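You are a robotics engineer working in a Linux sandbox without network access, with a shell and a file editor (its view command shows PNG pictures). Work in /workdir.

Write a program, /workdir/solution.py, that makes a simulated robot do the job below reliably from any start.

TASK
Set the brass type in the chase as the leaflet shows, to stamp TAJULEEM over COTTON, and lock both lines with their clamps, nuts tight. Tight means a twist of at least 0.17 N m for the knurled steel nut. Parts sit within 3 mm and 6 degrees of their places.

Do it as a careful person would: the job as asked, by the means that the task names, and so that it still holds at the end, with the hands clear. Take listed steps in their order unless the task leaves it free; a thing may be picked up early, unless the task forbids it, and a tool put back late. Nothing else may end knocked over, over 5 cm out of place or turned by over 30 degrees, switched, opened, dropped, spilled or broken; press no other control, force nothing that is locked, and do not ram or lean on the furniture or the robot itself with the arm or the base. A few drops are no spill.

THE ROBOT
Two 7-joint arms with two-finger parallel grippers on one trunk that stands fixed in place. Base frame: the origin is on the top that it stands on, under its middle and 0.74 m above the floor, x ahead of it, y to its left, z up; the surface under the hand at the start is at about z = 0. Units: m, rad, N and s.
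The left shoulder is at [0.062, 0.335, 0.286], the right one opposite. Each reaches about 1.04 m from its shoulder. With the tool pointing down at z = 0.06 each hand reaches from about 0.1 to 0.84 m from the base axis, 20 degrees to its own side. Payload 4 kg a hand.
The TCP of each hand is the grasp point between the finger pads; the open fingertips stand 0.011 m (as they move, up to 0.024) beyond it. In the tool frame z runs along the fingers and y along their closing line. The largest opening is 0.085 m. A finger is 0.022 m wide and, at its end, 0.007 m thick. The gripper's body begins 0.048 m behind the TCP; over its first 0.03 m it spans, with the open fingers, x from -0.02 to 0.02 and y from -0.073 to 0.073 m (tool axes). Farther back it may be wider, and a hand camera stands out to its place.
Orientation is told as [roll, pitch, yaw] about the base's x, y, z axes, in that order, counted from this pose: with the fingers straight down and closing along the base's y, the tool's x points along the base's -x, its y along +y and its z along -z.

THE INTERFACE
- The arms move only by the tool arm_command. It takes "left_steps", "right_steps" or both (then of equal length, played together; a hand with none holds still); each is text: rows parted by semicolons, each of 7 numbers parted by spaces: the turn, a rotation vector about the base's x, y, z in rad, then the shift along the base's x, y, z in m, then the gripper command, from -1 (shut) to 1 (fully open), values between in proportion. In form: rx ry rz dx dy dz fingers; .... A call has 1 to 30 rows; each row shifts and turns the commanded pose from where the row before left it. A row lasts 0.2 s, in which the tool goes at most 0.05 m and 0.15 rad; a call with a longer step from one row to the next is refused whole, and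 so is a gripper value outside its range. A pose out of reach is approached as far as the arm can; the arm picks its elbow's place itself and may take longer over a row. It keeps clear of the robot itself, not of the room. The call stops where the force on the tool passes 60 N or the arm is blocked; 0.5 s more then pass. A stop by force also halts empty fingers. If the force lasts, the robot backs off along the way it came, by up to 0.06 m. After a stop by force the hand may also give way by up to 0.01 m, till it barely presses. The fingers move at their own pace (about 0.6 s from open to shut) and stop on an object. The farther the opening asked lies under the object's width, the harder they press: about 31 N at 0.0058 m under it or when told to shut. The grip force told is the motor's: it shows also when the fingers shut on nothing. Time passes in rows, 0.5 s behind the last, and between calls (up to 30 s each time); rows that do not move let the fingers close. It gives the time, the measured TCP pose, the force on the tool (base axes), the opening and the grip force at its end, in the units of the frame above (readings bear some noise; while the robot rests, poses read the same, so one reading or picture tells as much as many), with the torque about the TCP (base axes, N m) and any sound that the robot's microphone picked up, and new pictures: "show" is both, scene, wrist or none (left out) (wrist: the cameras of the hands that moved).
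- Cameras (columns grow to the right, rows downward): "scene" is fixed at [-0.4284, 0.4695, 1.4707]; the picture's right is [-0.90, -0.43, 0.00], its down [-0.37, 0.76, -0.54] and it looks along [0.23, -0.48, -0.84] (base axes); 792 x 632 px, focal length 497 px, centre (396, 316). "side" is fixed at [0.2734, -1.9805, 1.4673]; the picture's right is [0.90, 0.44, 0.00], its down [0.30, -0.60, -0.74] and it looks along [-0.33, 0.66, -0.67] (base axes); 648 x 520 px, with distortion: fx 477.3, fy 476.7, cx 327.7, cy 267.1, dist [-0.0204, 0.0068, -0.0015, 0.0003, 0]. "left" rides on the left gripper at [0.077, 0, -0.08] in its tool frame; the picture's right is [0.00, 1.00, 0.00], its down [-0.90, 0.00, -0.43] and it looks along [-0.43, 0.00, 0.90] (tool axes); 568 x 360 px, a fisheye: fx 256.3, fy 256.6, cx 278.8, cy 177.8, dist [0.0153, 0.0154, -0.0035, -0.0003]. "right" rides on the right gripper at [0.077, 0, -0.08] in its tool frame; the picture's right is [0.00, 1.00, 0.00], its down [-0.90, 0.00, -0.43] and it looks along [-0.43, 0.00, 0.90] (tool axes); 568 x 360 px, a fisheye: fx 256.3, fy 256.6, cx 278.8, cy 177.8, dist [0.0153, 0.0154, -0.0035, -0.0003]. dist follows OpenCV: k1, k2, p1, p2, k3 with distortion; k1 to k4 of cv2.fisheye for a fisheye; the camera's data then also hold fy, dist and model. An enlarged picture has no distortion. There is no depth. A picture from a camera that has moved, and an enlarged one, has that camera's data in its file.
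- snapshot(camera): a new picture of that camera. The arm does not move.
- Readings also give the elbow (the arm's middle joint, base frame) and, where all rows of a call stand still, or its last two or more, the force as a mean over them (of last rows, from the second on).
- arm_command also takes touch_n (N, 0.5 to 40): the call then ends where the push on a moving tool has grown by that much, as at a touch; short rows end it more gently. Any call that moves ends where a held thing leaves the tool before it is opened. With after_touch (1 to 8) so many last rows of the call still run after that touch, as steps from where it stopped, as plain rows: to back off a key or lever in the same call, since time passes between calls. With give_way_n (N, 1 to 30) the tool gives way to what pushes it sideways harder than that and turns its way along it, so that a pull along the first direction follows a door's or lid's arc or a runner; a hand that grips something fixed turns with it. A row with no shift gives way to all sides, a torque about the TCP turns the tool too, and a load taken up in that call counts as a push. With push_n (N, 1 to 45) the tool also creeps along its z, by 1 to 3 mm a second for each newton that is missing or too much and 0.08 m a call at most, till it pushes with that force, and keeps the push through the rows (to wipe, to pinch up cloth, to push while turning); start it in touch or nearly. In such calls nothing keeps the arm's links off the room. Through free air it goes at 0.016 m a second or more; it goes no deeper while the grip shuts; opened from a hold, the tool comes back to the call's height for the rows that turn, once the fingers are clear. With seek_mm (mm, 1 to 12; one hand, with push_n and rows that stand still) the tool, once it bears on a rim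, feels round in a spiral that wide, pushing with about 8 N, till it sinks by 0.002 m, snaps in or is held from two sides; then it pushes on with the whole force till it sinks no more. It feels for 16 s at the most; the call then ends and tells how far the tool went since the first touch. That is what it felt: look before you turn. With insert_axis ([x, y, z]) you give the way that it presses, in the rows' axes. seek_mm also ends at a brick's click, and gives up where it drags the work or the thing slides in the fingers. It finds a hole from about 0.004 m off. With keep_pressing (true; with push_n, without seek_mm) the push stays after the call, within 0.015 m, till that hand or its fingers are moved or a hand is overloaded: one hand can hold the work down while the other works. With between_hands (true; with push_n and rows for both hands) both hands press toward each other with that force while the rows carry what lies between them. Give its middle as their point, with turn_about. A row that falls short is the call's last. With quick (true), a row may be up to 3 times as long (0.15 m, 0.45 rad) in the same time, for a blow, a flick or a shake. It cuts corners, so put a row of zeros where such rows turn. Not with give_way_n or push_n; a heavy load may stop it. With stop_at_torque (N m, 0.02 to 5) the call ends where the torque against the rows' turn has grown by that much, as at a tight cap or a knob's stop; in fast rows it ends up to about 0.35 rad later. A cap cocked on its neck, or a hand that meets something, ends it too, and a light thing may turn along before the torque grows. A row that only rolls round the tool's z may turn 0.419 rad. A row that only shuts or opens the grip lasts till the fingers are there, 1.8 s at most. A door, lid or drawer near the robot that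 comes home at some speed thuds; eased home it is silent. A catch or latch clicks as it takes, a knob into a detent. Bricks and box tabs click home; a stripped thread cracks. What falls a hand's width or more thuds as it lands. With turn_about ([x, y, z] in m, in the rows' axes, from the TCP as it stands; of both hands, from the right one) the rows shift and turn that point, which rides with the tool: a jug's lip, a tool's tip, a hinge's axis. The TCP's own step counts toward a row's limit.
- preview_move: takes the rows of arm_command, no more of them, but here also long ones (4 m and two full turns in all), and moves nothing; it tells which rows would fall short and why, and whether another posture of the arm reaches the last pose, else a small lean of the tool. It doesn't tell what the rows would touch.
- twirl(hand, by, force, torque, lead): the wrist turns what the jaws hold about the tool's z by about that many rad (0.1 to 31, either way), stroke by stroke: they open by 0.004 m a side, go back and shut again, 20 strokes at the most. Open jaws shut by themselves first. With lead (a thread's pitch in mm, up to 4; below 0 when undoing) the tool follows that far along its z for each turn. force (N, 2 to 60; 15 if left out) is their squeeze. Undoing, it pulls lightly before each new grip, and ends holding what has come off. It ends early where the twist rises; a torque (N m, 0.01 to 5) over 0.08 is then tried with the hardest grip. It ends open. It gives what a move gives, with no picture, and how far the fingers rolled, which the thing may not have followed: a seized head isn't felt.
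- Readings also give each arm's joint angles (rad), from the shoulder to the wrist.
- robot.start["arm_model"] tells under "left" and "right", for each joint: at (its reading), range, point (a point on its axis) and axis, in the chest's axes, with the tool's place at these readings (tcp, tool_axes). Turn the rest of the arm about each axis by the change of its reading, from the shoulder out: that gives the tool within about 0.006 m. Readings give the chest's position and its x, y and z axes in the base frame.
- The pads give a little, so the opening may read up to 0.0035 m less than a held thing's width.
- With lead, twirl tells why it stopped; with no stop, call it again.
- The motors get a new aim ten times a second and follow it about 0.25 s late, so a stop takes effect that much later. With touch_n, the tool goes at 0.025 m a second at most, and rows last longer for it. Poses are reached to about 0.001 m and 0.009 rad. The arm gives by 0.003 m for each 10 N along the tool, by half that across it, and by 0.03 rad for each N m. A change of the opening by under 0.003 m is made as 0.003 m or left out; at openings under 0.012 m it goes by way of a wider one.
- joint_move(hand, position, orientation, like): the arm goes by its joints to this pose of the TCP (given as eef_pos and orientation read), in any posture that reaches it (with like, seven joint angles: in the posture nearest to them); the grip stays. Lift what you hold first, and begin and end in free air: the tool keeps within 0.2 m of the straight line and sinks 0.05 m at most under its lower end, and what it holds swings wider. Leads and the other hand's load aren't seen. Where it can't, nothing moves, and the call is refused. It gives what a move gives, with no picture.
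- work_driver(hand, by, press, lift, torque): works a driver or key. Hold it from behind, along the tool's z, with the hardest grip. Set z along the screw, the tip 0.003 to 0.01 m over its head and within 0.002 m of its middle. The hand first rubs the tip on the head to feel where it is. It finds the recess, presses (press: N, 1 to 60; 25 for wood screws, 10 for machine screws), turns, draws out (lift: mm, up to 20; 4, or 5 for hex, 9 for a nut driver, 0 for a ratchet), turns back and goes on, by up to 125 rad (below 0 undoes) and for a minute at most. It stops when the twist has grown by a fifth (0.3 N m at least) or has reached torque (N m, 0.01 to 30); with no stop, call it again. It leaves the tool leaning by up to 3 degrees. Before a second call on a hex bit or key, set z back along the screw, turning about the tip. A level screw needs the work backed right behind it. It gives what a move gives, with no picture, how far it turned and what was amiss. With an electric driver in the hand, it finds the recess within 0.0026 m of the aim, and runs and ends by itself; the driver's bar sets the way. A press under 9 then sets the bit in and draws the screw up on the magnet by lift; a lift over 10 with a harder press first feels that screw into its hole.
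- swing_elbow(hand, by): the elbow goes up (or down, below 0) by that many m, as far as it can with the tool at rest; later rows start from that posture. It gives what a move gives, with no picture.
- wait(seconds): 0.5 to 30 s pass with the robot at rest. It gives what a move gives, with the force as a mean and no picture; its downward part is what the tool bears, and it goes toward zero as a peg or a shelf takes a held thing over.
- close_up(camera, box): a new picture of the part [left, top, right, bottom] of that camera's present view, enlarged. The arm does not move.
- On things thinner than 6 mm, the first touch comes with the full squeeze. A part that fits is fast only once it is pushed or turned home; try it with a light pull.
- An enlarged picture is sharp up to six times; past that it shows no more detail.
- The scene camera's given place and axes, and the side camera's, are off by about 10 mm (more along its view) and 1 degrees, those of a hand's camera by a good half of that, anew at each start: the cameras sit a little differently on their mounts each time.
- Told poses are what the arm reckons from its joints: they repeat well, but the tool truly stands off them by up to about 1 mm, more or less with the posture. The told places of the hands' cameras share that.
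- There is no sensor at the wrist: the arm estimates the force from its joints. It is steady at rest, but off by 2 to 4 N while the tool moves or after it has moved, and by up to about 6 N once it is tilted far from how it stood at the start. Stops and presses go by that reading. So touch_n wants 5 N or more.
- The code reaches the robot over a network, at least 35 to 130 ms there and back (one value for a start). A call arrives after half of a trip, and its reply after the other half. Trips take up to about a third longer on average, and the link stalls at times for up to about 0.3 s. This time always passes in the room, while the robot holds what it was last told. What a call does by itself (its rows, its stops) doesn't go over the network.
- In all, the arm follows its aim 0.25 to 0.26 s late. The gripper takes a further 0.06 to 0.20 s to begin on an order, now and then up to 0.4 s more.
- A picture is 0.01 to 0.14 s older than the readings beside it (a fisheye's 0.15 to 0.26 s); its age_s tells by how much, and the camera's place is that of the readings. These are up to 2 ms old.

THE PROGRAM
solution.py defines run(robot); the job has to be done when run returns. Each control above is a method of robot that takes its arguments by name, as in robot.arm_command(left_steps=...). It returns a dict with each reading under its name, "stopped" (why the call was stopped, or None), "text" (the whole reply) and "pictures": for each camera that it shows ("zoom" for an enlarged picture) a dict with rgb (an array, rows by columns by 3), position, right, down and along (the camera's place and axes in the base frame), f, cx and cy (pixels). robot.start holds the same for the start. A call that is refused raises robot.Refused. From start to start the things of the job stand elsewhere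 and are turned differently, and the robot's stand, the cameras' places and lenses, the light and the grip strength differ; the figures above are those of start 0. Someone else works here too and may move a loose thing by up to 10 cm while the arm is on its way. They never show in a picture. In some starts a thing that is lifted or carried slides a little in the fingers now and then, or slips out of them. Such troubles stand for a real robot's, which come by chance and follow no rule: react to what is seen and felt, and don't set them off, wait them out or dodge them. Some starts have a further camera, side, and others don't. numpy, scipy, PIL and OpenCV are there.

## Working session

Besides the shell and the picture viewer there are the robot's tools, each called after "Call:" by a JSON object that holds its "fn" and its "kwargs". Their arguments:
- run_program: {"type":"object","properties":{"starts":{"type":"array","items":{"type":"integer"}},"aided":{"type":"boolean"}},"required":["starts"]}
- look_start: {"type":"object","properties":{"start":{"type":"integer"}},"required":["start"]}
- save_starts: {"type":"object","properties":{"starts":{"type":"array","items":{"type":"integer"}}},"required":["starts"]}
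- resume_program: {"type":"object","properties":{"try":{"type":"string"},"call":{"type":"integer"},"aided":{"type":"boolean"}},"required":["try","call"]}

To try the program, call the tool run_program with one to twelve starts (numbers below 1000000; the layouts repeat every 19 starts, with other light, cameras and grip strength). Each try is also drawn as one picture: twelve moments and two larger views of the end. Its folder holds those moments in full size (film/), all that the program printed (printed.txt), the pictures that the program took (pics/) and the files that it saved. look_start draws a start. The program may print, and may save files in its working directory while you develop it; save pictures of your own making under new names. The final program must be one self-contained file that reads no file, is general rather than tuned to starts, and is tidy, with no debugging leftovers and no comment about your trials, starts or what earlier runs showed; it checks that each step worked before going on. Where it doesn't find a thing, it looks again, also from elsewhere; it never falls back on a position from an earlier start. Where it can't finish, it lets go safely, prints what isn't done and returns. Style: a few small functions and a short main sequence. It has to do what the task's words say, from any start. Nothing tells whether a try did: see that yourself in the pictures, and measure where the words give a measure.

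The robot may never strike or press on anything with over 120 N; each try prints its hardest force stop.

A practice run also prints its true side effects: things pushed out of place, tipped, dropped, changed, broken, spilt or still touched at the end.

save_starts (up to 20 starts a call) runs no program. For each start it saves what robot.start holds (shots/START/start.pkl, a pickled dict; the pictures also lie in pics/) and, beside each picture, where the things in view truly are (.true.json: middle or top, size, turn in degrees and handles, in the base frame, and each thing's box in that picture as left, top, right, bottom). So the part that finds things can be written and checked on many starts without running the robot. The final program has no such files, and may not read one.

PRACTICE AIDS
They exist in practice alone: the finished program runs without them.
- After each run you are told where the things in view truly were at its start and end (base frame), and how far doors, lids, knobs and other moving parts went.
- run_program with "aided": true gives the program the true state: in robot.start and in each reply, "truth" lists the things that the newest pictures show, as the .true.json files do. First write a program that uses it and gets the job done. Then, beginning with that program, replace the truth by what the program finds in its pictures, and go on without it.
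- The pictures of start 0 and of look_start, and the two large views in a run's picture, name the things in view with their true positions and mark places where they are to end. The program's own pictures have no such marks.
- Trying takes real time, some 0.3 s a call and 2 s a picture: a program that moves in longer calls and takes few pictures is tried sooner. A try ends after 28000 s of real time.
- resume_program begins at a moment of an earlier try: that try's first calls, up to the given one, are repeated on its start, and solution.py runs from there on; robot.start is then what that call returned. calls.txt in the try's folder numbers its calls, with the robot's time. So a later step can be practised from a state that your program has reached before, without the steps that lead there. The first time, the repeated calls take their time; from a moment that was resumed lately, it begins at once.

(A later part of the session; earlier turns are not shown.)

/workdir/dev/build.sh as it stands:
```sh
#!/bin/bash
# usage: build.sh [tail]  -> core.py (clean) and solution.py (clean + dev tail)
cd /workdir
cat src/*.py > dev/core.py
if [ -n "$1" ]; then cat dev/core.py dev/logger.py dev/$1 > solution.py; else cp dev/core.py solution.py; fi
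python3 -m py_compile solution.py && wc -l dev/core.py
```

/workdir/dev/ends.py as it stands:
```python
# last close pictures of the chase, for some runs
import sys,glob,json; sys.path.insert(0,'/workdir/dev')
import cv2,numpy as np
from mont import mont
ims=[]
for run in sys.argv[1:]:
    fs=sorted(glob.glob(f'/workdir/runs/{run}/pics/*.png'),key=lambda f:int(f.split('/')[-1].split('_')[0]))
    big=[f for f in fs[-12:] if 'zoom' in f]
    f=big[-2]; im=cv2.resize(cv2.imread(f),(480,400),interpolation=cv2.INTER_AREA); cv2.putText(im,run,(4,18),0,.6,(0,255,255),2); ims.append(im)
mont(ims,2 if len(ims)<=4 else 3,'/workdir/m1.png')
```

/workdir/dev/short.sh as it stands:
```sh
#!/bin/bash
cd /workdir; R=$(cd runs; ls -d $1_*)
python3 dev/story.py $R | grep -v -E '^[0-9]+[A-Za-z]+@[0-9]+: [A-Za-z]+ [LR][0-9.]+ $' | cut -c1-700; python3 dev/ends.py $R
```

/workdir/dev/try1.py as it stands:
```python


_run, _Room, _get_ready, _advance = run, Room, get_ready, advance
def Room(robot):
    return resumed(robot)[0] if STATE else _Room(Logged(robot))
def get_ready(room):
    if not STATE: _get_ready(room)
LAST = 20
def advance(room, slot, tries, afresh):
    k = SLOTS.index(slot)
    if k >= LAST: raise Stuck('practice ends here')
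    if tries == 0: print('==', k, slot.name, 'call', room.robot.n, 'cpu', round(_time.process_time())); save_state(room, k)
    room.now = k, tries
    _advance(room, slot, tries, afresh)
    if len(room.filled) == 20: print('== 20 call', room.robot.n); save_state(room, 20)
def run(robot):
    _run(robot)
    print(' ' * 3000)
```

```bash
cd /workdir; dev/build.sh try1.py; cat src/b_shapes.py src/d_view.py src/e_fit.py
```

```text
1742 dev/core.py


# ---------------------------------------------------------------- the things of the job, in mm

UNSEEN, BENCH, WOOD, STEEL, BLUE, BRASS, OTHER = range(7)
DEPTH, BODY, TYPE_HEIGHT = 20.8, 21.8, 23.3
CHANNEL, FLOOR, RAILS, STOP, STUD, STUD_TOP = 26.15, 7.1, 16.9, 87.5, -74.1, 28.4
HOLE, TAIL = -16.0, 10.8
# Width of each sort, and the outlines of its mirrored letter in tenths of a mm.
SORTS = {
    'T': (13.8, '-14,-75 -14,51 -57,51 -57,75 57,75 57,51 14,51 14,-75'),
    'A': (16.3, '-69,-75 -18,75 18,75 69,-75 40,-75 26,-37 -26,-37 -40,-75|20,-12 0,47 -20,-12'),
    'J': (11.2, '21,-70 5,-75 -14,-74 -28,-67 -39,-54 -44,-30 -44,75 10,75 10,51 -15,51 -16,-33 -12,-45 -3,-51 '
                '10,-46 18,-30 44,-34 37,-56'),
    'U': (15.4, '-65,75 -34,75 -33,-28 -21,-45 0,-51 21,-45 33,-28 34,75 65,75 66,-23 57,-52 36,-69 0,-75 '
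                '-36,-69 -57,-52 -66,-23'),
    'L': (12.3, '-50,-75 -50,-51 21,-51 21,75 50,75 50,-75'),
    'E': (13.0, '-54,-75 -54,-51 25,-51 25,-11 -44,-11 -44,13 25,13 25,51 -50,51 -50,75 54,75 54,-75'),
    'M': (19.3, '-85,-75 -85,75 -38,75 0,-32 38,75 85,75 85,-75 54,-75 54,39 13,-75 -13,-75 -54,39 -54,-75'),
    'C': (14.6, '-4,-75 -37,-68 -53,-54 -61,-32 -39,-24 -26,-45 -5,-51 17,-43 30,-22 33,5 27,33 14,48 -5,52 '
                '-26,45 -39,28 -61,37 -51,58 -32,71 -4,75 31,65 50,47 61,14 59,-20 48,-48 27,-68'),
    'O': (17.1, '0,75 30,70 54,54 69,30 74,0 69,-30 54,-54 30,-70 0,-75 -30,-70 -54,-54 -69,-30 -74,0 -69,30 '
                '-54,54 -30,70|0,51 23,45 38,26 42,0 38,-26 23,-45 0,-51 -23,-45 -38,-26 -42,0 -38,26 -23,45'),
    'N': (15.8, '-68,-75 -68,75 -38,75 -38,-36 29,75 68,75 68,-75 38,-75 38,36 -29,-75')}


def loop(corners, z):
    return [(x, y, z) for x, y in [*corners, corners[0]]]


def oblong(half_x, half_y):
    return [(-half_x, -half_y), (half_x, -half_y), (half_x, half_y), (-half_x, half_y)]


def circle(x, y, radius, count=12):
    return [(x + radius * np.cos(a), y + radius * np.sin(a)) for a in np.arange(count) * 2 * np.pi / count]


def box_lines(width, depth, height):
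    corners = oblong(width / 2, depth / 2)
    return [loop(corners, 0), loop(corners, height)] + [[(*c, 0), (*c, height)] for c in corners]


class Shape:
    """A thing's solid blocks, the edges that show on it and the faces by which it is known."""

    def __init__(self, name, material, blocks, lines, step=1.5):
        self.name, self.material, self.blocks = name, material, np.array(blocks, float) * MM
        self.low, self.high = self.blocks[:, 0].min(0), self.blocks[:, 1].max(0)
        self.middle, self.size = (self.low + self.high) / 2, self.high - self.low
        self.core = self.blocks + np.array([[0.15 * MM], [-0.15 * MM]])
        self.corners = np.concatenate([grid(*block.T) for block in self.blocks])
        points, tangents = [], []
        for a, b in np.array([pair for line in lines for pair in zip(line, line[1:])], float):
            count = max(int(norm(b - a) / step), 1)
            points += [a + (b - a) * (i + 0.5) / count for i in range(count)]
            tangents += [(b - a) / norm(b - a)] * count
        self.points, self.tangents = np.array(points) * MM, np.array(tangents)
        cloud = grid(*[np.arange(low + 0.75 * MM, high, 1.5 * MM) for low, high in zip(self.low, self.high)])
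        self.cloud, self.step = cloud[within(cloud, self.blocks)], step
        self.inside = self.cloud[within(self.cloud, self.blocks, -2 * MM)][::5]
        self.faces, self.alike = [], [np.eye(4)]

    def with_face(self, outlines, place, turn=(0, 0, 0), half=None):
        """Adds a face: light outlines on a dark ground of the given half size, or else a patch of the material."""
        self.faces.append(Face(self, outlines, frame(np.multiply(place, MM), np.radians(turn)), half))
        return self

    def same_when_turned(self, *turns):
        self.alike += [frame(self.middle) @ frame(turn=np.radians(turn)) @ frame(-self.middle) for turn in turns]
        return self


class Face:
    PIXEL = 0.5

    def __init__(self, shape, outlines, pose, half):
        self.shape, self.pose, self.lettered = shape, pose, half is not None
        self.height = -moved(inv(pose), shape.corners)[:, 2].min()
        self.half = np.int32(np.divide(half or np.abs(outlines[0]).max(0) + 2.5, self.PIXEL))
        size = 2 * self.half + 1
        fine = np.zeros(4 * size[::-1], np.float32)
        cv2.fillPoly(fine, [np.int32(np.round(4 * (np.divide(o, self.PIXEL) + self.half) + 1.5)) for o in outlines], 1)
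        pattern = cv2.GaussianBlur(cv2.resize(fine, size, interpolation=cv2.INTER_AREA), (0, 0), 0.8)
        self.pattern = (pattern - pattern.mean()) / (pattern.std() * pattern.size)


def box_shape(name, material, width, depth, height, lines=()):
    blocks = [[(-width / 2, -depth / 2, 0), (width / 2, depth / 2, height)]]
    return Shape(name, material, blocks, box_lines(width, depth, height) + list(lines))


def letter_shape(name):
    width, text = SORTS[name]
    outlines = [np.array([pair.split(',') for pair in part.split()], float) / 10 for part in text.split('|')]
    shape = box_shape(name, BRASS, width, DEPTH, BODY, [loop(o, TYPE_HEIGHT) for o in outlines])
    shape.with_face(outlines, (0, 0, TYPE_HEIGHT), half=(width / 2 - 0.2, DEPTH / 2 - 0.7))
    return shape.same_when_turned((0, 0, 180)) if name in 'ON' else shape


def block_shape(width, height):
    """A sort that has fallen over, so that its letter can't be read from above."""
    return box_shape('block', BRASS, width, BODY, height).with_face([oblong(width / 2, BODY / 2)], (0, 0, height))


def plain_shape(shape):
    """What shows of a part whichever way it lies: of a sort, only its body."""
    if shape.material != BRASS:
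        return shape
    return block_shape(shape.size[0] / MM, DEPTH).same_when_turned((180, 0, 0), (0, 180, 0), (0, 0, 180))


def spacer_shape(width=11.2, height=19.0):
    shape = box_shape('spacer', STEEL, width, DEPTH, height).same_when_turned((180, 0, 0), (0, 180, 0), (0, 0, 180))
    shape.with_face([oblong(width / 2, DEPTH / 2)], (0, 0, height))
    shape.with_face([oblong(width / 2, height / 2)], (0, DEPTH / 2, height / 2), (-90, 0, 0))
    return shape.with_face([oblong(height / 2, DEPTH / 2)], (width / 2, 0, height / 2), (0, 90, 0))


def clamp_shape(end=27.9, neck=14.0, height=20.0):
    y = DEPTH / 2
    side = [(-end, 0), (end - 2.5, 0), (end, 4.7), (end, height), (neck, height), (neck, TAIL), (-end, TAIL)]
    lines = [[(x, at, z) for x, z in side + side[:1]] for at in (-y, y)] + [[(x, -y, z), (x, y, z)] for x, z in side]
    lines += [loop(circle(HOLE, 0, 3.5), z) for z in (0, TAIL)]
    shape = Shape('clamp', BLUE, [[(-end, -y, 0), (end - 2.5, y, TAIL)], [(neck, -y, 4.7), (end, y, height)]], lines)
    for turn, z in [((0, 0, 0), TAIL), ((0, 0, 180), TAIL), ((180, 0, 0), 0), ((0, 180, 0), 0)]:
        shape.with_face([oblong(end, y)], (0, 0, z), turn)
    for sign in (-1, 1):
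        outline = [(x, sign * (z - height / 2)) for x, z in side]
        shape.with_face([outline], (0, -sign * y, height / 2), (sign * 90, 0, 0))
    return shape


def nut_shape(radius=12.1, height=10.0):
    rim, hole = circle(0, 0, radius, 36), circle(0, 0, 3.3)
    blocks = [[(-x, -y, 0), (x, y, height)] for x, y in circle(0, 0, radius, 24)[1:6:2]]
    shape = Shape('nut', STEEL, blocks, [loop(rim, 0), loop(rim, height), loop(hole, height)])
    shape.same_when_turned(*[(0, 0, angle) for angle in range(30, 360, 30)])
    shape.with_face([rim, hole], (0, 0, height))
    return shape.with_face([oblong(radius, height / 2)], (0, radius - 0.4, height / 2), (-90, 0, 0))


def chase_shape(end=99.2, side=49.3, half=10.9, bevel=1.1):
    blocks, lines = [[(-end, -side, 0), (end, side, FLOOR)]], []
    for low, high in [(-side - bevel, -CHANNEL - half), (half - CHANNEL, CHANNEL - half), (CHANNEL + half, side + bevel)]:
        blocks += [[(-end, max(low, -side), 0), (end, min(high, side), RAILS - bevel)]]
        lines += [loop([(x, y + (low + high) / 2) for x, y in oblong(end, (high - low) / 2 - bevel)], RAILS)]
        lines += [[(-STOP, y, z), (STOP, y, z)] for y in (low, high) if abs(y) < side for z in (FLOOR, RAILS - bevel)]
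    for y in (-CHANNEL, CHANNEL):
        blocks += [[(low, y - half, 0), (high, y + half, RAILS)] for low, high in [(-end, -STOP), (STOP, end)]]
        lines += [[(x, y - 9, RAILS), (x, y + 9, RAILS)] for x in (-end, -STOP, STOP, end)]
        lines += [[(x, y - 9, FLOOR), (x, y + 9, FLOOR)] for x in (-STOP, STOP)]
        blocks += [[(STUD - 2, y - 2, 0), (STUD + 2, y + 2, STUD_TOP)]]
        lines += [loop(circle(STUD, y, 2.35), STUD_TOP)]
    return Shape('chase', STEEL, blocks, lines, step=3).with_face([oblong(end, side)], (0, 0, RAILS))


CHASE = chase_shape()
SHAPES = {shape.name: shape for shape in [*map(letter_shape, SORTS), spacer_shape(), clamp_shape(), nut_shape()]}
BLOCKS = [block_shape(DEPTH, 11.2)] + [block_shape(width, DEPTH) for width in (11.2, 13, 15, 17, 19)]
FACES = [face for shape in [*SHAPES.values(), *BLOCKS] for face in shape.faces]


# ---------------------------------------------------------------- pictures

# Log ratios of red and of blue to green, counted from those of the bench.
TINTS = [(BENCH, 0, 0), (STEEL, 0.14, 0.12), (STEEL, 0.13, 0.22), (STEEL, 0.2, 0.05),
         (BLUE, -0.08, 0.43), (BLUE, -0.02, 0.3), (WOOD, 0.32, -0.08), (WOOD, 0.37, -0.19), (WOOD, 0.43, -0.33),
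         (BRASS, 0.23, -0.24), (BRASS, 0.2, -0.5), (BRASS, 0.3, -0.55), (BRASS, 0.3, -0.85), (BRASS, 0.6, -1.1),
         (OTHER, 0.8, 0.05), (OTHER, 0.47, -0.56)]


def camera_pose(picture):
    pose = frame(picture['position'])
    pose[:3, :3] = Rotation.from_matrix(np.c_[picture['right'], picture['down'], picture['along']]).as_matrix()
    return pose


def lens_pixels(picture, local):
    """Where points, given in the camera's frame, show in the picture."""
    if picture.get('model') == 'fisheye':
        side = np.hypot(local[..., :1], local[..., 1:2]) + 1e-9
        angle = np.arctan2(side, local[..., 2:])
        scale = angle * (1 + sum(k * angle ** (2 * i + 2) for i, k in enumerate(picture['dist']))) / side
    else:
        scale = 1 / np.maximum(local[..., 2:], 1e-4)
    return local[..., :2] * scale * [picture['f'], picture.get('fy', picture['f'])] + [picture['cx'], picture['cy']]


def sampled(image, pixels, mode=cv2.INTER_LINEAR):
    flat = np.clip(pixels.reshape(-1, 2), -9, 9999).astype(np.float32)
    padded = np.resize(flat, (len(flat) // 1024 + 1, 1024, 2))
    values = cv2.remap(image, padded, None, mode).reshape(-1, *image.shape[2:])
    return values[:len(flat)].reshape(pixels.shape[:-1] + image.shape[2:])


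class View:
    def __init__(self, arm, picture):
        self.arm, self.picture, self.told = arm, picture, camera_pose(picture)
        self.tool, self.fingers = arm.pose, finger_boxes(arm.opening)
        rgb = cv2.GaussianBlur(picture['rgb'].astype(np.float32), (0, 0), 0.8)
        self.image = np.log(rgb + 10)
        red, green, blue = cv2.split(self.image)
        greenish = (green - red > 0.08) & (green - blue > -0.03) & (green > 3.7)
        if greenish.mean() > 0.03:
            arm.bench_colour = np.median(self.image[greenish], axis=0)
        red, green, blue = cv2.split(self.image - arm.bench_colour)
        self.light, self.red, self.blue = green, red - green, blue - green
        nearest = np.argmin([(self.red - r) ** 2 + (self.blue - b) ** 2 for _, r, b in TINTS], axis=0)
        self.material = np.uint8([material for material, _, _ in TINTS])[nearest]
        self.material[(rgb[..., 1] > 235) & (rgb[..., 2] < rgb[..., 1] - 12) & (self.blue < 0.09)] = BRASS    # glare

    @property
    def pose(self):
        return self.told @ self.arm.camera_fix

    def on_level(self, point, height):
        """Where the line of sight through a point reaches a height."""
        eye = self.pose[:3, 3]
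        return eye + (point - eye) * (height - eye[2]) / (point[2] - eye[2])

    def pixels(self, points):
        return lens_pixels(self.picture, moved(inv(self.pose), points))

    def at(self, image, points):
        return sampled(image, self.pixels(points))

    def material_at(self, points):
        return sampled(self.material, self.pixels(points), cv2.INTER_NEAREST)

    def lowness(self):
        """2 where the bench shows, 1 where a tray does, 0 for all else."""
        width = int(2.5 * MM * self.picture['f'] / self.pose[2, 3]) | 1
        lowness = np.uint8(2 * (self.material == BENCH) + (self.material == WOOD))
        return cv2.morphologyEx(lowness, cv2.MORPH_CLOSE, np.ones((width, width)))


def plan_points(pose, half_x, half_y, step):
    """Points of a pose's xy plane, as rows and columns."""
    xs, ys = (np.arange(-round(half / step), round(half / step) + 1) * step for half in (half_x, half_y))
    return moved(pose, grid(ys, xs, [0.0])[:, [1, 0, 2]]).reshape(len(ys), len(xs), 3)


# ---------------------------------------------------------------- fitting shapes to pictures

def showing(view, pose, shape, covers=()):
    """Which of a shape's edge points the view can see."""
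    eye, points = view.pose[:3, 3], moved(pose, shape.points)
    size = view.image.shape[1::-1]
    seen = (np.abs(view.pixels(points) - np.divide(size, 2)) < np.divide(size, 2) - 8).all(1)
    for place, blocks in [(pose, shape.core), (view.tool, view.fingers), *((c.pose, c.shape.blocks) for c in covers)]:
        seen &= ~crosses(moved(inv(place), eye), moved(inv(place), points), blocks)
    return seen


def edge_marks(view, pose, shape, blur, covers=()):
    """For each visible edge point, the nearest edge in the picture and how distinct it is."""
    seen = showing(view, pose, shape, covers)
    points = moved(pose, shape.points[seen])
    pixels = view.pixels(points)
    along = view.pixels(points + MM * shape.tangents[seen] @ pose[:3, :3].T) - pixels
    along /= norm(along, axis=1, keepdims=True) + 1e-9
    across = along[:, ::-1] * [1, -1]
    scale = view.picture['f'] / moved(inv(view.pose), points)[:, 2]
    width = np.maximum(blur * scale, 1.0)
    steps = np.linspace(-2.5, 2.5, 17)
    line = pixels[:, None] + across[:, None] * (width[:, None] * steps)[..., None]
    profile = sum(sampled(view.image, line + along[:, None] * k) for k in (-1.5, 0, 1.5)) / 3
    steps = (steps[1:] + steps[:-1]) / 2
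    energy = (np.diff(profile, axis=1) ** 2).sum(-1) * np.exp(-steps ** 2 / 2)
    total = energy.sum(1) + 1e-9
    target = pixels + across * (width * (energy @ steps) / total)[:, None]
    return shape.points[seen], across / scale[:, None], target, total / (total + 0.002)


def edge_share(view, pose, shape, covers=()):
    """How much of the shape's visible edges the picture bears out."""
    points, across, target, trust = edge_marks(view, pose, shape, 0.3 * MM, covers)
    miss = ((view.pixels(moved(pose, points)) - target) * across).sum(1)
    return (trust * np.exp(-(miss / (0.2 * MM)) ** 2)).sum() / (len(points) + 1)


def align(shape, views, placed, spread, blurs, covers=()):
    """Finds the numbers x for which the shape's edges meet those in the views.

    placed(x, view) gives the shape's pose as that view reckons it; spread is the size that x may have.
    """
    x = np.zeros(len(spread))
    for blur in np.multiply(blurs, MM):
        marks = [edge_marks(view, placed(x, view), shape, blur, covers) for view in views]

        def misses(y):
            return np.concatenate([((view.pixels(moved(placed(y, view), points)) - target) * across).sum(1) / blur
                                   for view, (points, across, target, _) in zip(views, marks)])

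        trust = 0.1 * np.concatenate([mark[3] for mark in marks])
        miss = misses(x)
        slope = np.array([misses(x + 1e-3 * step) - miss for step in np.diag(spread)]).T / 1e-3
        step = np.zeros(len(x))
        for _ in range(4):
            weighed = slope.T * trust / (1 + (2 * (miss + slope @ step)) ** 2)
            step = -np.linalg.solve(weighed @ slope + np.eye(len(x)), weighed @ miss + x / spread)
        x = x + step * spread
    return x
```

```bash
cd /workdir; cat src/e_parts.py src/e_qfallen.py
```

```text
# ---------------------------------------------------------------- finding the parts

BENCH_TOP = 1 * MM
SURE = 0.6    # least score of a fit that is believed
# How far a fit may shift and turn a part, along and about the part's own axes.
LOOSE = np.array([3 * MM, 3 * MM, 3 * MM, 0.2, 0.2, 0.2])
SLIGHT = np.array([2 * MM, 2 * MM, 2 * MM, 0.004, 0.004, 0.004])
GRIPPED = np.array([2 * MM, 1 * MM, 3 * MM, 0.01, 0.2, 0.01])


class Part:
    """A shape at a pose, known by one of its faces."""

    def __init__(self, face, pose, score=0.0, views=()):
        self.face, self.shape, self.name = face, face.shape, face.shape.name
        self.pose, self.score, self.views, self.fallen = pose, score, list(views), False

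    @property
    def middle(self):
        return moved(self.pose, self.shape.middle)

    def rank(self):
        """A letter that reads well comes before a plain patch, and one that reads badly after it."""
        return -self.score - (self.score - 0.76) * self.face.lettered

    def at(self, pose):
        return Part(self.face, pose)


def outside(parts, points, margin=0.0):
    return ~np.any([within(moved(inv(part.pose), points), part.shape.blocks, margin) for part in parts], axis=0)


def match(face, view, plane, reach, turns=1):
    """The best place and turn, on a plane, for a face's pattern in a picture."""
    pixel = face.PIXEL * MM
    room = face.half + round(reach / pixel)
    radius = int(norm(room)) + 1
    image = view.light if face.lettered else np.float32(view.material == face.shape.material)
    flat = cv2.GaussianBlur(view.at(image, plan_points(plane, radius * pixel, radius * pixel, pixel)), (0, 0), 0.8)
    found = []
    for angle in np.arange(turns) * 2 * np.pi / turns:
        turn = frame(turn=angle * EZ)
        warp = np.c_[turn[:2, :2], radius - turn[:2, :2] @ room]
        patch = cv2.warpAffine(flat, warp, 2 * room + 1, flags=cv2.INTER_LINEAR | cv2.WARP_INVERSE_MAP)
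        inner = np.s_[face.half[1]:-face.half[1], face.half[0]:-face.half[0]]
        mean, square = (cv2.blur(values, 2 * face.half + 1)[inner] for values in (patch, patch ** 2))
        scores = cv2.matchTemplate(patch, face.pattern, cv2.TM_CCORR) / np.sqrt(square - mean ** 2 + 0.01)
        _, score, _, corner = cv2.minMaxLoc(scores)
        found.append((score, angle, *(corner + face.half - room) * pixel))
    score, angle, x, y = max(found)
    return Part(face, plane @ frame(turn=angle * EZ) @ frame([x, y, 0]) @ inv(face.pose), score)


def guesses(view, point, faces, reach):
    """Which of some faces a patch, seen from above at a point, may be: the likeliest first."""
    found = [match(face, view, frame(view.on_level(point, face.height + 4 * MM)), reach, turns=60) for face in faces]
    return sorted(found, key=Part.rank)


def spot(view, middle, radius, wanted, covers):
    """The parts that show in a picture from above round a point, other than the covered ones."""
    points = plan_points(frame([*middle[:2], 0.018]), radius, radius, MM / 2)
    shown, found = view.material.copy(), []
    for part in covers:
        corners = moved(part.pose, part.shape.corners + 2 * MM * np.sign(part.shape.corners - part.shape.middle))
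        hull = cv2.fillConvexPoly(np.zeros_like(shown), cv2.convexHull(np.int32(view.pixels(corners))), 1)
        shown[(hull > 0) & ((shown == STEEL) | (shown == part.shape.material))] = UNSEEN
    materials = sampled(shown, view.pixels(points), cv2.INTER_NEAREST)
    for material, faces in wanted.items():
        mask = cv2.morphologyEx(np.uint8(materials == material), cv2.MORPH_OPEN, np.ones((3, 3)))
        mask = cv2.morphologyEx(mask, cv2.MORPH_CLOSE, np.ones((5, 5)))
        _, _, sizes, centres = cv2.connectedComponentsWithStats(mask)
        for size, (column, row) in zip(sizes[1:], np.int32(centres[1:])):
            if 150 < size[4] < 8000 and max(size[2:4]) < 150:
                found.append(guesses(view, points[row, column], faces, 12 * MM)[0])
    return distinct([part for part in found if part.rank() < -0.65])


def distinct(parts):
    """Keeps the best of the sightings of each thing."""
    kept = []
    for part in sorted(parts, key=Part.rank):
        if all(norm((part.middle - other.middle)[:2]) > 16 * MM for other in kept):
            kept.append(part)
    return kept


def fitted(part, views, spread=LOOSE, covers=(), on_bench=True, shake=0.8 * MM):
    """The part moved so that its edges meet those in the views, and rated by how well they do."""
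    shape, face = part.shape, part.face
    centre = part.pose @ frame(shape.middle)

    def placed(x, view):
        shift = np.r_[0, 0, 0, x[6:]].reshape(-1, 3)[views.index(view)]
        return frame(shift) @ centre @ frame(x[:3], x[3:6]) @ frame(-shape.middle)

    spread = np.r_[spread, np.full(3 * len(views) - 3, shake)]
    x = align(shape, views, placed, spread, (1.5, 1.5, 1, 1, 0.6, 0.6, 0.4, 0.3, 0.25), covers)
    poses = [placed(x, view) for view in views]
    edges = np.mean([edge_share(view, pose, shape, covers) for view, pose in zip(views, poses)])
    patterns = [match(face, view, pose @ face.pose, MM / 2).score for view, pose in zip(views, poses)
                if (face.lettered or on_bench) and faces_camera(pose @ face.pose, view)]
    score = (edges + max(patterns, default=edges - 0.2)) / 2 if face.lettered or on_bench else edges
    return Part(face, poses[0], score, views)


def faces_camera(plane, view):
    sight = (view.pose - plane)[:3, 3]
    return plane[:3, 2] @ sight > 0.3 * norm(sight)


def settled(part):
    """A part that is nearly flat on the bench is taken to be quite so."""
    up = part.pose[2, :3]
    axis = np.round(up)
    if up @ axis < 0.992 or abs(norm(axis) - 1) > 0.1:
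        return part
    pose = frame(turn=np.cross(part.pose[:3, :3] @ axis, EZ)) @ part.pose
    pose[:3, 3] += part.middle - moved(pose, part.shape.middle)
    gap = moved(pose, part.shape.corners)[:, 2].min() - BENCH_TOP
    if gap < 4 * MM:
        top = moved(pose, part.face.pose[:3, 3])
        part.pose = frame(part.views[0].on_level(top, top[2] - gap) - top) @ pose
    return part


def identify(views, point, faces):
    """The part that two close pictures show at a point; the first is taken from above."""
    found = guesses(views[0], point, faces, 12 * MM)
    tried = []
    for guess in found[:6]:
        if guess.score > 0.5 and guess.rank() < found[0].rank() + 0.15:
            top = guess.pose @ guess.face.pose
            heights = guess.face.height + np.arange(1, 26, 2) * MM
            planes = [frame(views[0].on_level(top[:3, 3], z), turn_of(top)) for z in heights]
            best = np.argmax([match(guess.face, views[1], plane, MM).score for plane in planes])
            for k in {best} if guess.shape.material == BRASS else {best, 0, 4}:
                tried.append(settled(fitted(Part(guess.face, planes[k] @ inv(guess.face.pose)), views)))
    return max(tried, key=lambda part: part.score, default=None)


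def sides(block):
    """The planes of a fallen sort's four upright sides."""
    for angle in np.arange(4) * np.pi / 2:
        side = frame(turn=angle * EZ)
        out = np.abs(side[:3, 0]) @ block.shape.size / 2 + 0.7 * MM
        yield block.pose @ side @ frame([out, 0, block.shape.high[2] - 8 * MM], np.pi / 2 * EY)


def read_sides(block, view, faces):
    """The sort that a block is, if a picture shows its letter on one side."""
    found = [match(face, view, plane, 7 * MM, turns=4)
             for plane in sides(block) if faces_camera(plane, view) for face in faces if face.lettered]
    found = [part for part in sorted(found, key=Part.rank)[:5] if part.score > 0.55]
    tried = [fitted(fitted(part, [view]), block.views + [view]) for part in found]
    return max([settled(part) for part in tried if part.score > SURE], key=lambda part: part.score, default=None)


# ---------------------------------------------------------------- finding a part that lies any way up

BINS = 12    # directions of edges that are told apart


def edge_maps(image):
    """For each direction, how plainly an edge runs that way near each point; at half the picture's size."""
    dx, dy = (cv2.Sobel(image, -1, *order).reshape(*image.shape[:2], -1) / 8 for order in [(1, 0), (0, 1)])
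    xx, xy, yy = (cv2.GaussianBlur((a * b).sum(-1), (0, 0), 0.8) for a, b in [(dx, dx), (dx, dy), (dy, dy)])
    maps = [((s * s * xx - 2 * s * c * xy + c * c * yy) / (xx + yy + 5e-5)) ** 8
            for c, s in np.float32(circle(0, 0, 1, 2 * BINS)[:BINS])]
    return np.array([cv2.GaussianBlur(cv2.dilate(values, np.ones((3, 3))), (0, 0), 1)[::2, ::2] for values in maps])


def edge_pixels(view, pose, shape, seen):
    """Where some of a shape's edge points show, and the edge's run at each."""
    points = moved(pose, shape.points[seen])
    pixels = view.pixels(points)
    return pixels, view.pixels(points + MM * shape.tangents[seen] @ pose[:3, :3].T) - pixels


def bin_of(angles):
    return np.int32(np.round(angles * BINS / np.pi)) % BINS


def new_edges(view, known):
    """Edge maps of a picture, with the edges of the known parts toned down."""
    drawing = np.zeros(view.image.shape[:2], np.uint8)
    for part in known:
        seen = showing(view, part.pose, part.shape, [other for other in known if other is not part])
        pixels, runs = edge_pixels(view, part.pose, part.shape, seen)
        lines = np.stack([pixels - part.shape.step / 2 * runs, pixels + part.shape.step / 2 * runs], 1)
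        cv2.polylines(drawing, np.int32(16 * lines), False, 255, 1, cv2.LINE_AA, 4)
    return edge_maps(view.image) * (1 - 0.75 * edge_maps(cv2.GaussianBlur(drawing / np.float32(255), (0, 0), 0.8)))


def outlook_turns(shape, count=340):
    """Turns that show a shape from every side that makes a difference."""
    heights, angles = 1 - (2 * np.arange(count) + 1) / count, np.arange(count) * 2.39996
    sights = np.c_[np.sqrt(1 - heights ** 2)[:, None] * np.c_[np.cos(angles), np.sin(angles)], heights]
    firsts = np.argmax([sights @ pose[:3, :3] @ [0.8, 0.5, 0.3] for pose in shape.alike], axis=0) == 0
    turns = [Rotation.align_vectors([EZ], [sight])[0].as_rotvec() for sight in sights[firsts]]
    return [frame(turn=turn) @ frame(-shape.middle) for turn in turns]


def map_cells(view, maps, points):
    """The columns and the rows of a view's edge maps at which points show."""
    return np.moveaxis(np.clip(np.int32(view.pixels(points) / 2 + 0.5), 0, np.subtract(maps.shape[:0:-1], 1)), -1, 0)


def outline_matches(view, maps, shape, area):
    """Poses, with the middle at one of the area's points, in which the shape's edges meet new ones in one picture."""
    depth, (columns, rows) = np.median(moved(inv(view.pose), area)[:, 2]), map_cells(view, maps, area)
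    scale = view.picture['f'] / depth / 2
    edge = int(0.6 * scale * norm(shape.size)) + 3
    levels = np.pad(np.uint8(4.5 * maps), [(0, 0), (edge, edge), (edge, edge)])[:, rows.min():, columns.min():]
    rows, columns = rows - rows.min(), columns - columns.min()
    windows = np.lib.stride_tricks.sliding_window_view(levels, (rows.max() + 1, columns.max() + 1), (1, 2))
    found = []
    for turn in outlook_turns(shape):
        seen = np.flatnonzero(~crosses(moved(inv(turn), -depth * EZ), shape.points, shape.core))
        seen = seen[np.linspace(0, len(seen) - 1, 48).astype(int)]
        points, runs = moved(turn, shape.points[seen]), shape.tangents[seen] @ turn[:2, :3].T
        offsets = scale * (points[:, 0] + 1j * points[:, 1]) * depth / (depth + points[:, 2])
        for angle in np.arange(4 * BINS) * np.pi / (2 * BINS):
            at = offsets * np.exp(1j * angle) + (edge + 0.5) * (1 + 1j)
            bins = bin_of(np.arctan2(runs[:, 1], runs[:, 0]) + angle)
            sums = windows[bins, np.int32(at.imag), np.int32(at.real)].sum(0, dtype=np.uint8)[rows, columns]
            found.append((int(sums.max()), sums.argmax(), angle, turn))
    for _, index, angle, turn in sorted(found, key=lambda item: -item[0])[:200]:
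        ray = moved(inv(view.pose), area[index])
        yield view.pose @ frame(ray, np.cross(EZ, ray / norm(ray))) @ frame(turn=angle * EZ) @ turn


def edge_support(views, maps, shape, pose, shifts):
    """How much of the shape's edges lie on new edges in the pictures, for each of some shifts of its pose."""
    shares = []
    for view, values in zip(views, maps):
        seen = showing(view, pose, shape)
        runs = edge_pixels(view, pose, shape, seen)[1]
        columns, rows = map_cells(view, values, moved(pose, shape.points[seen]) + shifts[:, None])
        shares.append(values[bin_of(np.arctan2(runs[:, 1], runs[:, 0])), rows, columns].sum(1) / (seen.sum() + 10))
    return np.mean(shares, axis=0)


def has_room(shape, views, known, pose, shifts):
    """For each shift of a pose: whether the shape is clear of the known parts and no bench shows through it."""
    points = moved(pose, shape.inside) + shifts[:, None]
    apart = np.mean(outside(known, points) & (points[..., 2] > 0), axis=-1) > 0.92
    return apart & np.all([np.mean(view.material_at(points) == BENCH, axis=-1) < 0.8 for view in views], axis=0)


def locate(shape, views, known, area):
    """The likeliest pose of a shape that lies over an area, among known parts, from pictures of several sides."""
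    maps = [new_edges(view, known) for view in views]

    def rated(pose, shifts):
        support = edge_support(views, maps, shape, pose, shifts) * has_room(shape, views, known, pose, shifts)
        return Part(shape.faces[0], frame(shifts[support.argmax()]) @ pose, support.max())

    tries = []
    for view, values in zip(views, maps):
        for pose in outline_matches(view, values, shape, area):
            middle = moved(pose, shape.middle)
            tries.append(rated(pose, np.array([view.on_level(middle, z) - middle for z in np.arange(6, 46, 1.5) * MM])))
    parts = [fitted(part, views, covers=known, on_bench=False, shake=0.2 * MM) for part in sorted(tries, key=Part.rank)[:20]]
    for part in parts:
        part.score = (part.score + rated(part.pose, np.zeros((1, 3))).score) / 2
    return min(parts, key=Part.rank)
```

Call:
{"fn": "run_program", "kwargs": {"starts": [57,59,63,64,65,66]}}

```text
start 57: the program ran to its end; ended at 1405 s after 1023 calls; force stops 0; side effects: none; picture: runs/040_start57/film.png
truly, at the start (base frame, m): brass t letter middle [0.486, -0.287, 0.012], turned 31.0 degrees; brass a letter middle [0.216, -0.11, 0.012], turned 3.0 degrees; brass j letter middle [0.438, 0.14, 0.012], turned -19.0 degrees; brass u letter middle [0.09, -0.182, 0.012], turned 1.0 degrees; brass l letter middle [0.258, 0.139, 0.012], turned -167.0 degrees; brass e letter middle [0.229, -0.245, 0.012], turned 138.0 degrees; brass e letter middle [0.361, -0.28, 0.012], turned 5.0 degrees; brass m letter middle [0.124, 0.091, 0.012], turned -178.0 degrees; blue wedge clamp middle [0.432, 0.259, 0.01], turned 167.0 degrees; blank spacer middle [0.124, 0.174, 0.01], turned 108.0 degrees; brass c letter middle [0.386,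 0.39, 0.022], turned 68.0 degrees; brass o letter middle [0.513, -0.132, 0.012], turned -97.0 degrees; brass t letter middle [0.321, 0.251, 0.02], turned -97.0 degrees; brass t letter middle [0.164, -0.266, 0.012], turned 108.0 degrees; brass o letter middle [0.19, 0.126, 0.012], turned 13.0 degrees; brass n letter middle [0.483, -0.089, 0.012], turned -134.0 degrees
truly, at the end (base frame, m): brass t letter middle [0.33, 0.058, 0.02], turned -90.0 degrees; brass a letter middle [0.382, 0.015, 0.02], turned -90.0 degrees; brass j letter middle [0.382, 0.029, 0.02], turned -90.0 degrees; brass u letter middle [0.382, 0.043, 0.02], turned -90.0 degrees; brass l letter middle [0.382, 0.057, 0.02], turned -90.0 degrees; brass e letter middle [0.382, 0.069, 0.02], turned -90.0 degrees; brass e letter middle [0.382, 0.083, 0.02], turned -90.0 degrees; brass m letter middle [0.382, 0.099, 0.02], turned -90.0 degrees; blue wedge clamp middle [0.33, 0.138, 0.018], turned -90.0 degrees; blank spacer middle [0.329, -0.001, 0.018], turned -90.0 degrees; brass c letter middle [0.329, 0.012, 0.02], turned -90.0 degrees; brass o letter middle [0.33, 0.073, 0.02], turned -90.0 degrees; brass t letter middle [0.33, 0.044, 0.02], turned -90.0 degrees; brass t letter middle [0.382, 0.0, 0.02], turned -90.0 degrees; brass o letter middle [0.329, 0.028, 0.02], turned -90.0 degrees; brass n letter middle [0.33, 0.09, 0.02], turned -90.0 degrees

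start 59: the program ran to its end; ended at 1535 s after 1102 calls; force stops 0; side effects: none; picture: runs/040_start59/film.png
truly, at the start (base frame, m): brass t letter middle [0.207, -0.195, 0.012], turned -105.0 degrees; brass a letter middle [0.234, -0.091, 0.012], turned -72.0 degrees; brass j letter middle [0.266, 0.024, 0.012], turned -152.0 degrees; brass u letter middle [0.442, -0.275, 0.012], turned 156.0 degrees; brass l letter middle [0.173, 0.164, 0.012], turned 35.0 degrees; brass e letter middle [0.454, 0.011, 0.012], turned 76.0 degrees; brass e letter middle [0.196, 0.046, 0.012], turned 165.0 degrees; brass m letter middle [0.254, 0.218, 0.012], turned 4.0 degrees; blue wedge clamp middle [0.13, 0.244, 0.01], turned -16.0 degrees; blank spacer middle [0.44, 0.185, 0.01], turned -45.0 degrees; brass c letter middle [0.402, 0.503, 0.012], turned -153.0 degrees; brass o letter middle [0.316, -0.195, 0.02], turned 49.0 degrees; brass t letter middle [0.365, 0.385, 0.02], turned 34.0 degrees; brass t letter middle [0.341, -0.145, 0.022], turned 95.0 degrees; brass o letter middle [0.209, 0.004, 0.012], turned 148.0 degrees; brass n letter middle [0.444, -0.044, 0.012], turned 72.0 degrees
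truly, at the end (base frame, m): brass t letter middle [0.329, 0.044, 0.02], turned -90.0 degrees; brass a letter middle [0.381, 0.016, 0.02], turned -90.0 degrees; brass j letter middle [0.381, 0.029, 0.02], turned -90.0 degrees; brass u letter middle [0.381, 0.043, 0.02], turned -90.0 degrees; brass l letter middle [0.381, 0.057, 0.02], turned -90.0 degrees; brass e letter middle [0.381, 0.083, 0.02], turned -90.0 degrees; brass e letter middle [0.382, 0.07, 0.02], turned -90.0 degrees; brass m letter middle [0.382, 0.099, 0.02], turned -90.0 degrees; blue wedge clamp middle [0.382, 0.137, 0.018], turned -91.0 degrees; blank spacer middle [0.329, -0.001, 0.018], turned -90.0 degrees; brass c letter middle [0.329, 0.012, 0.02], turned -90.0 degrees; brass o letter middle [0.33, 0.073, 0.02], turned 90.0 degrees; brass t letter middle [0.381, 0.0, 0.02], turned -90.0 degrees; brass t letter middle [0.33, 0.058, 0.02], turned -90.0 degrees; brass o letter middle [0.329, 0.028, 0.02], turned 90.0 degrees; brass n letter middle [0.329, 0.09, 0.02], turned 90.0 degrees

start 63: the program ran to its end; ended at 1717 s after 1156 calls; force stops 0; side effects: none; picture: runs/040_start63/film.png
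truly, at the start (base frame, m): brass t letter middle [0.132, -0.118, 0.012], turned -3.0 degrees; brass a letter middle [0.16, 0.074, 0.012], turned -30.0 degrees; brass j letter middle [0.268, 0.172, 0.012], turned -131.0 degrees; brass u letter middle [0.237, 0.11, 0.012], turned -28.0 degrees; brass l letter middle [0.216, 0.229, 0.012], turned 139.0 degrees; brass e letter middle [0.459, 0.031, 0.012], turned -132.0 degrees; brass e letter middle [0.174, -0.072, 0.012], turned -77.0 degrees; brass m letter middle [0.215, 0.381, 0.012], turned -5.0 degrees; blue wedge clamp middle [0.159, 0.313, 0.01], turned -116.0 degrees; blank spacer middle [0.442, 0.432, 0.01], turned -54.0 degrees; brass c letter middle [0.465, 0.36, 0.012], turned -48.0 degrees; brass o letter middle [0.341, -0.086, 0.022], turned 118.0 degrees; brass t letter middle [0.283, 0.499, 0.012], turned 108.0 degrees; brass t letter middle [0.224, -0.208, 0.012], turned 69.0 degrees; brass o letter middle [0.247, 0.408, 0.009], turned 171.0 degrees; brass n letter middle [0.459, -0.331, 0.012], turned 36.0 degrees
truly, at the end (base frame, m): brass t letter middle [0.33, 0.059, 0.02], turned -90.0 degrees; brass a letter middle [0.381, 0.017, 0.02], turned -90.0 degrees; brass j letter middle [0.381, 0.031, 0.02], turned -90.0 degrees; brass u letter middle [0.381, 0.044, 0.02], turned -90.0 degrees; brass l letter middle [0.381, 0.058, 0.02], turned -90.0 degrees; brass e letter middle [0.381, 0.071, 0.02], turned -90.0 degrees; brass e letter middle [0.381, 0.084, 0.02], turned -90.0 degrees; brass m letter middle [0.382, 0.101, 0.02], turned -90.0 degrees; blue wedge clamp middle [0.33, 0.139, 0.018], turned -91.0 degrees; blank spacer middle [0.33, 0.105, 0.018], turned 90.0 degrees; brass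 c letter middle [0.329, 0.014, 0.02], turned -90.0 degrees; brass o letter middle [0.329, 0.03, 0.02], turned -90.0 degrees; brass t letter middle [0.381, 0.002, 0.02], turned -90.0 degrees; brass t letter middle [0.329, 0.045, 0.02], turned -90.0 degrees; brass o letter middle [0.329, 0.075, 0.02], turned 90.0 degrees; brass n letter middle [0.329, 0.092, 0.02], turned 90.0 degrees

start 64: the program ran to its end; ended at 2003 s after 1313 calls; force stops 0; side effects: none; picture: runs/040_start64/film.png
truly, at the start (base frame, m): brass t letter middle [0.364, 0.164, 0.02], turned 140.0 degrees; brass a letter middle [0.437, 0.452, 0.012], turned -17.0 degrees; brass j letter middle [0.245, 0.514, 0.012], turned -2.0 degrees; brass u letter middle [0.539, 0.05, 0.012], turned -69.0 degrees; brass l letter middle [0.152, 0.691, 0.012], turned -10.0 degrees; brass e letter middle [0.401, 0.011, 0.007], turned 129.0 degrees; brass e letter middle [0.456, 0.256, 0.012], turned 118.0 degrees; brass m letter middle [0.142, 0.38, 0.012], turned 143.0 degrees; blue wedge clamp middle [0.19, 0.528, 0.01], turned 83.0 degrees; blank spacer middle [0.254, 0.347, 0.01], turned -28.0 degrees; brass c letter middle [0.422, 0.608, 0.007], turned 132.0 degrees; brass o letter middle [0.322, -0.038, 0.012], turned -129.0 degrees; brass t letter middle [0.179, 0.601, 0.012], turned 119.0 degrees; brass t letter middle [0.234, 0.199, 0.012], turned 5.0 degrees; brass o letter middle [0.437, 0.499, 0.012], turned -98.0 degrees; brass n letter middle [0.237, 0.035, 0.012], turned -7.0 degrees
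truly, at the end (base frame, m): brass t letter middle [0.329, 0.358, 0.02], turned -90.0 degrees; brass a letter middle [0.381, 0.316, 0.02], turned -90.0 degrees; brass j letter middle [0.381, 0.33, 0.02], turned -90.0 degrees; brass u letter middle [0.381, 0.343, 0.02], turned -90.0 degrees; brass l letter middle [0.381, 0.357, 0.02], turned -90.0 degrees; brass e letter middle [0.382, 0.383, 0.02], turned -90.0 degrees; brass e letter middle [0.382, 0.37, 0.02], turned -90.0 degrees; brass m letter middle [0.382, 0.4, 0.02], turned -90.0 degrees; blue wedge clamp middle [0.382, 0.438, 0.018], turned -91.0 degrees; blank spacer middle [0.329, 0.299, 0.018], turned -90.0 degrees; brass c letter middle [0.329, 0.313, 0.02], turned -90.0 degrees; brass o letter middle [0.33, 0.374, 0.02], turned -90.0 degrees; brass t letter middle [0.381, 0.301, 0.02], turned -90.0 degrees; brass t letter middle [0.329, 0.344, 0.02], turned -90.0 degrees; brass o letter middle [0.329, 0.329, 0.02], turned -90.0 degrees; brass n letter middle [0.33, 0.39, 0.02], turned 90.0 degrees

start 65: the program ran to its end; ended at 2437 s after 1514 calls; force stops 0; side effects: none; picture: runs/040_start65/film.png
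truly, at the start (base frame, m): brass t letter middle [0.24, -0.25, 0.012], turned 15.0 degrees; brass a letter middle [0.273, -0.096, 0.012], turned 54.0 degrees; brass j letter middle [0.438, -0.034, 0.012], turned 96.0 degrees; brass u letter middle [0.437, -0.35, 0.012], turned 166.0 degrees; brass l letter middle [0.431, 0.107, 0.012], turned -130.0 degrees; brass e letter middle [0.455, -0.483, 0.012], turned 118.0 degrees; brass e letter middle [0.229, -0.48, 0.012], turned -23.0 degrees; brass m letter middle [0.15, 0.087, 0.012], turned 150.0 degrees; blue wedge clamp middle [0.111, 0.004, 0.01], turned -114.0 degrees; blank spacer middle [0.436, -0.2, 0.01], turned -169.0 degrees; brass c letter middle [0.539, 0.243, 0.012], turned -96.0 degrees; brass o letter middle [0.435, -0.265, 0.012], turned -123.0 degrees; brass t letter middle [0.322, 0.31, 0.012], turned 119.0 degrees; brass t letter middle [0.122, -0.208, 0.012], turned -149.0 degrees; brass o letter middle [0.441, -0.129, 0.012], turned 125.0 degrees; brass n letter middle [0.163, -0.368, 0.012], turned -99.0 degrees
truly, at the end (base frame, m): brass t letter middle [0.329, -0.156, 0.02], turned -90.0 degrees; brass a letter middle [0.381, -0.184, 0.02], turned -90.0 degrees; brass j letter middle [0.381, -0.17, 0.02], turned -90.0 degrees; brass u letter middle [0.381, -0.157, 0.02], turned -90.0 degrees; brass l letter middle [0.381, -0.143, 0.02], turned -90.0 degrees; brass e letter middle [0.381, -0.13, 0.02], turned -90.0 degrees; brass e letter middle [0.381, -0.117, 0.02], turned -90.0 degrees; brass m letter middle [0.382, -0.1, 0.02], turned -90.0 degrees; blue wedge clamp middle [0.382, -0.062, 0.018], turned -91.0 degrees; blank spacer middle [0.329, -0.096, 0.018], turned 90.0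 degrees; brass c letter middle [0.329, -0.187, 0.02], turned -90.0 degrees; brass o letter middle [0.329, -0.171, 0.02], turned 90.0 degrees; brass t letter middle [0.381, -0.199, 0.02], turned -90.0 degrees; brass t letter middle [0.329, -0.142, 0.02], turned -90.0 degrees; brass o letter middle [0.329, -0.126, 0.02], turned 90.0 degrees; brass n letter middle [0.329, -0.11, 0.02], turned 90.0 degrees

start 66: the program ran to its end; ended at 1649 s after 1147 calls; force stops 0; side effects: none; picture: runs/040_start66/film.png
truly, at the start (base frame, m): brass t letter middle [0.215, 0.106, 0.012], turned -7.0 degrees; brass a letter middle [0.534, -0.241, 0.012], turned -10.0 degrees; brass j letter middle [0.228, 0.373, 0.012], turned -71.0 degrees; brass u letter middle [0.233, -0.043, 0.012], turned 126.0 degrees; brass l letter middle [0.233, 0.143, 0.012], turned 92.0 degrees; brass e letter middle [0.237, 0.053, 0.012], turned -1.0 degrees; brass e letter middle [0.447, -0.059, 0.012], turned 32.0 degrees; brass m letter middle [0.453, 0.139, 0.012], turned 99.0 degrees; blue wedge clamp middle [0.129, 0.157, 0.01], turned 31.0 degrees; blank spacer middle [0.189, 0.307, 0.01], turned 106.0 degrees; brass c letter middle [0.196, 0.227, 0.012], turned 80.0 degrees; brass o letter middle [0.424, -0.29, 0.009], turned 133.0 degrees; brass t letter middle [0.25, 0.474, 0.012], turned -66.0 degrees; brass t letter middle [0.237, 0.019, 0.012], turned 97.0 degrees; brass o letter middle [0.449, 0.234, 0.012], turned 75.0 degrees; brass n letter middle [0.133, 0.042, 0.012], turned 47.0 degrees
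truly, at the end (base frame, m): brass a letter middle [0.381, 0.016, 0.02], turned -90.0 degrees; brass u letter middle [0.381, 0.043, 0.02], turned -90.0 degrees; brass l letter middle [0.381, 0.057, 0.02], turned -90.0 degrees; brass e letter middle [0.381, 0.07, 0.02], turned -90.0 degrees; brass e letter middle [0.381, 0.083, 0.02], turned -90.0 degrees; brass m letter middle [0.381, 0.1, 0.02], turned -90.0 degrees; blue wedge clamp middle [0.381, 0.138, 0.018], turned -90.0 degrees; brass c letter middle [0.329, 0.012, 0.02], turned -90.0 degrees; brass o letter middle [0.329, 0.074, 0.02], turned 90.0 degrees; brass t letter middle [0.329, 0.044, 0.02], turned -90.0 degrees; brass t letter middle [0.381, 0.001, 0.02], turned -90.0 degrees; brass o letter middle [0.329, 0.028, 0.02], turned 90.0 degrees; brass n letter middle [0.329, 0.09, 0.02], turned 90.0 degrees; blank spacer middle [0.329, 0.104, 0.018], turned -90.0 degrees; blue wedge clamp middle [0.329, 0.139, 0.018], turned -90.0 degrees; knurled steel nut middle [0.329, 0.155, 0.024], turned 79.0 degrees
```

```bash
cd /workdir; dev/short.sh 040
```

```text
## 040_start57 lcal0.562 rcal0.571 
0T@29: T shift L1.1 T L1.0 
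9C@337: C shift L1.2 C L0.8 
20call@: Both lines are locked.
## 040_start59 lcal0.572 rcal0.545 
6E@229: E shift R0.9 E R0.9 
8spacer@310: spacer R1.2 !fingers are empty; loc0.34 spacer R1.6 
14N@518: N shift L1.4 N L0.8 
17clamp@641: clamp shift L1.6 clamp L1.7 
20call@: Both lines are locked.
## 040_start63 lcal0.497 rcal0.514 
7M@255: M shift R2.1 M R0.8 
13O@459: block>0 block>0 block>O shift L2.4 O shift L2.5 O L0.7 
14N@568: N shift R0.9 N R0.7 
17clamp@691: clamp shift R1.5 clamp R1.5 
20call@: Both lines are locked.
## 040_start64 lcal0.584 rcal0.509 
2J@109: J shift L2.4 J L1.6 
5E@221: E shift L2.0 E L1.2 
6E@276: block>0 block>0 block>E shift R4.0 E L2.0 
7M@351: M shift L5.8 M shift L3.0 M L1.0 
9C@473: block>C shift L3.5 C L1.4 
11T@567: T shift L2.0 T L1.2 
15spacer@708: spacer shift L2.4 spacer L1.7 
16clamp@762: clamp shift L3.2 clamp L1.8 
18nut@852: nut shift L2.6 nut L0.5 
19nut@1067: nut shift L3.4 nut L1.1 
20call@: Both lines are locked.
## 040_start65 lcal0.583 rcal0.511 
2J@109: J shift L0.7 J L0.9 
3U@163: U shift R1.8 U R0.9 
5E@248: E R1.0 !fingers are empty; loc0.33 E R1.0 !fingers are empty; loc0.33 E shift L2.7 E L1.3 
6E@358: E shift R1.7 E R1.2 
10O@508: O shift R1.6 O R0.9 
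13O@625: O shift L1.4 !fingers are empty; loc0.32 block>O shift L2.7 !fingers are empty; loc0.33 block>O shift-NONE drag left 0.84 [-1.    0.03  0.  ] [ 0.  0. -1.] [-1.  0. -0.] !there is no way to take hold of O; loc0.27 block>O shift L3.1 O L0.7 
14N@829: N shift !left hand did not get there; loc0.3 N shift !left hand did not get there; loc0.29 N shift R2.8 N R1.2 
16clamp@997: clamp shift L1.5 clamp L1.5 
19nut@1283: nut shift R1.3 nut R0.5 
20call@: Both lines are locked.
## 040_start66 lcal0.534 rcal0.615 
2J@111: J shift L1.9 J shift L1.1 J L1.1 
6E@281: E shift R2.4 E R0.9 
7M@338: M shift R1.0 M R0.7 
11T@482: T shift L1.4 T L0.9 
13O@567: block>O shift R2.1 O R0.6 
20call@: Both lines are locked.
```

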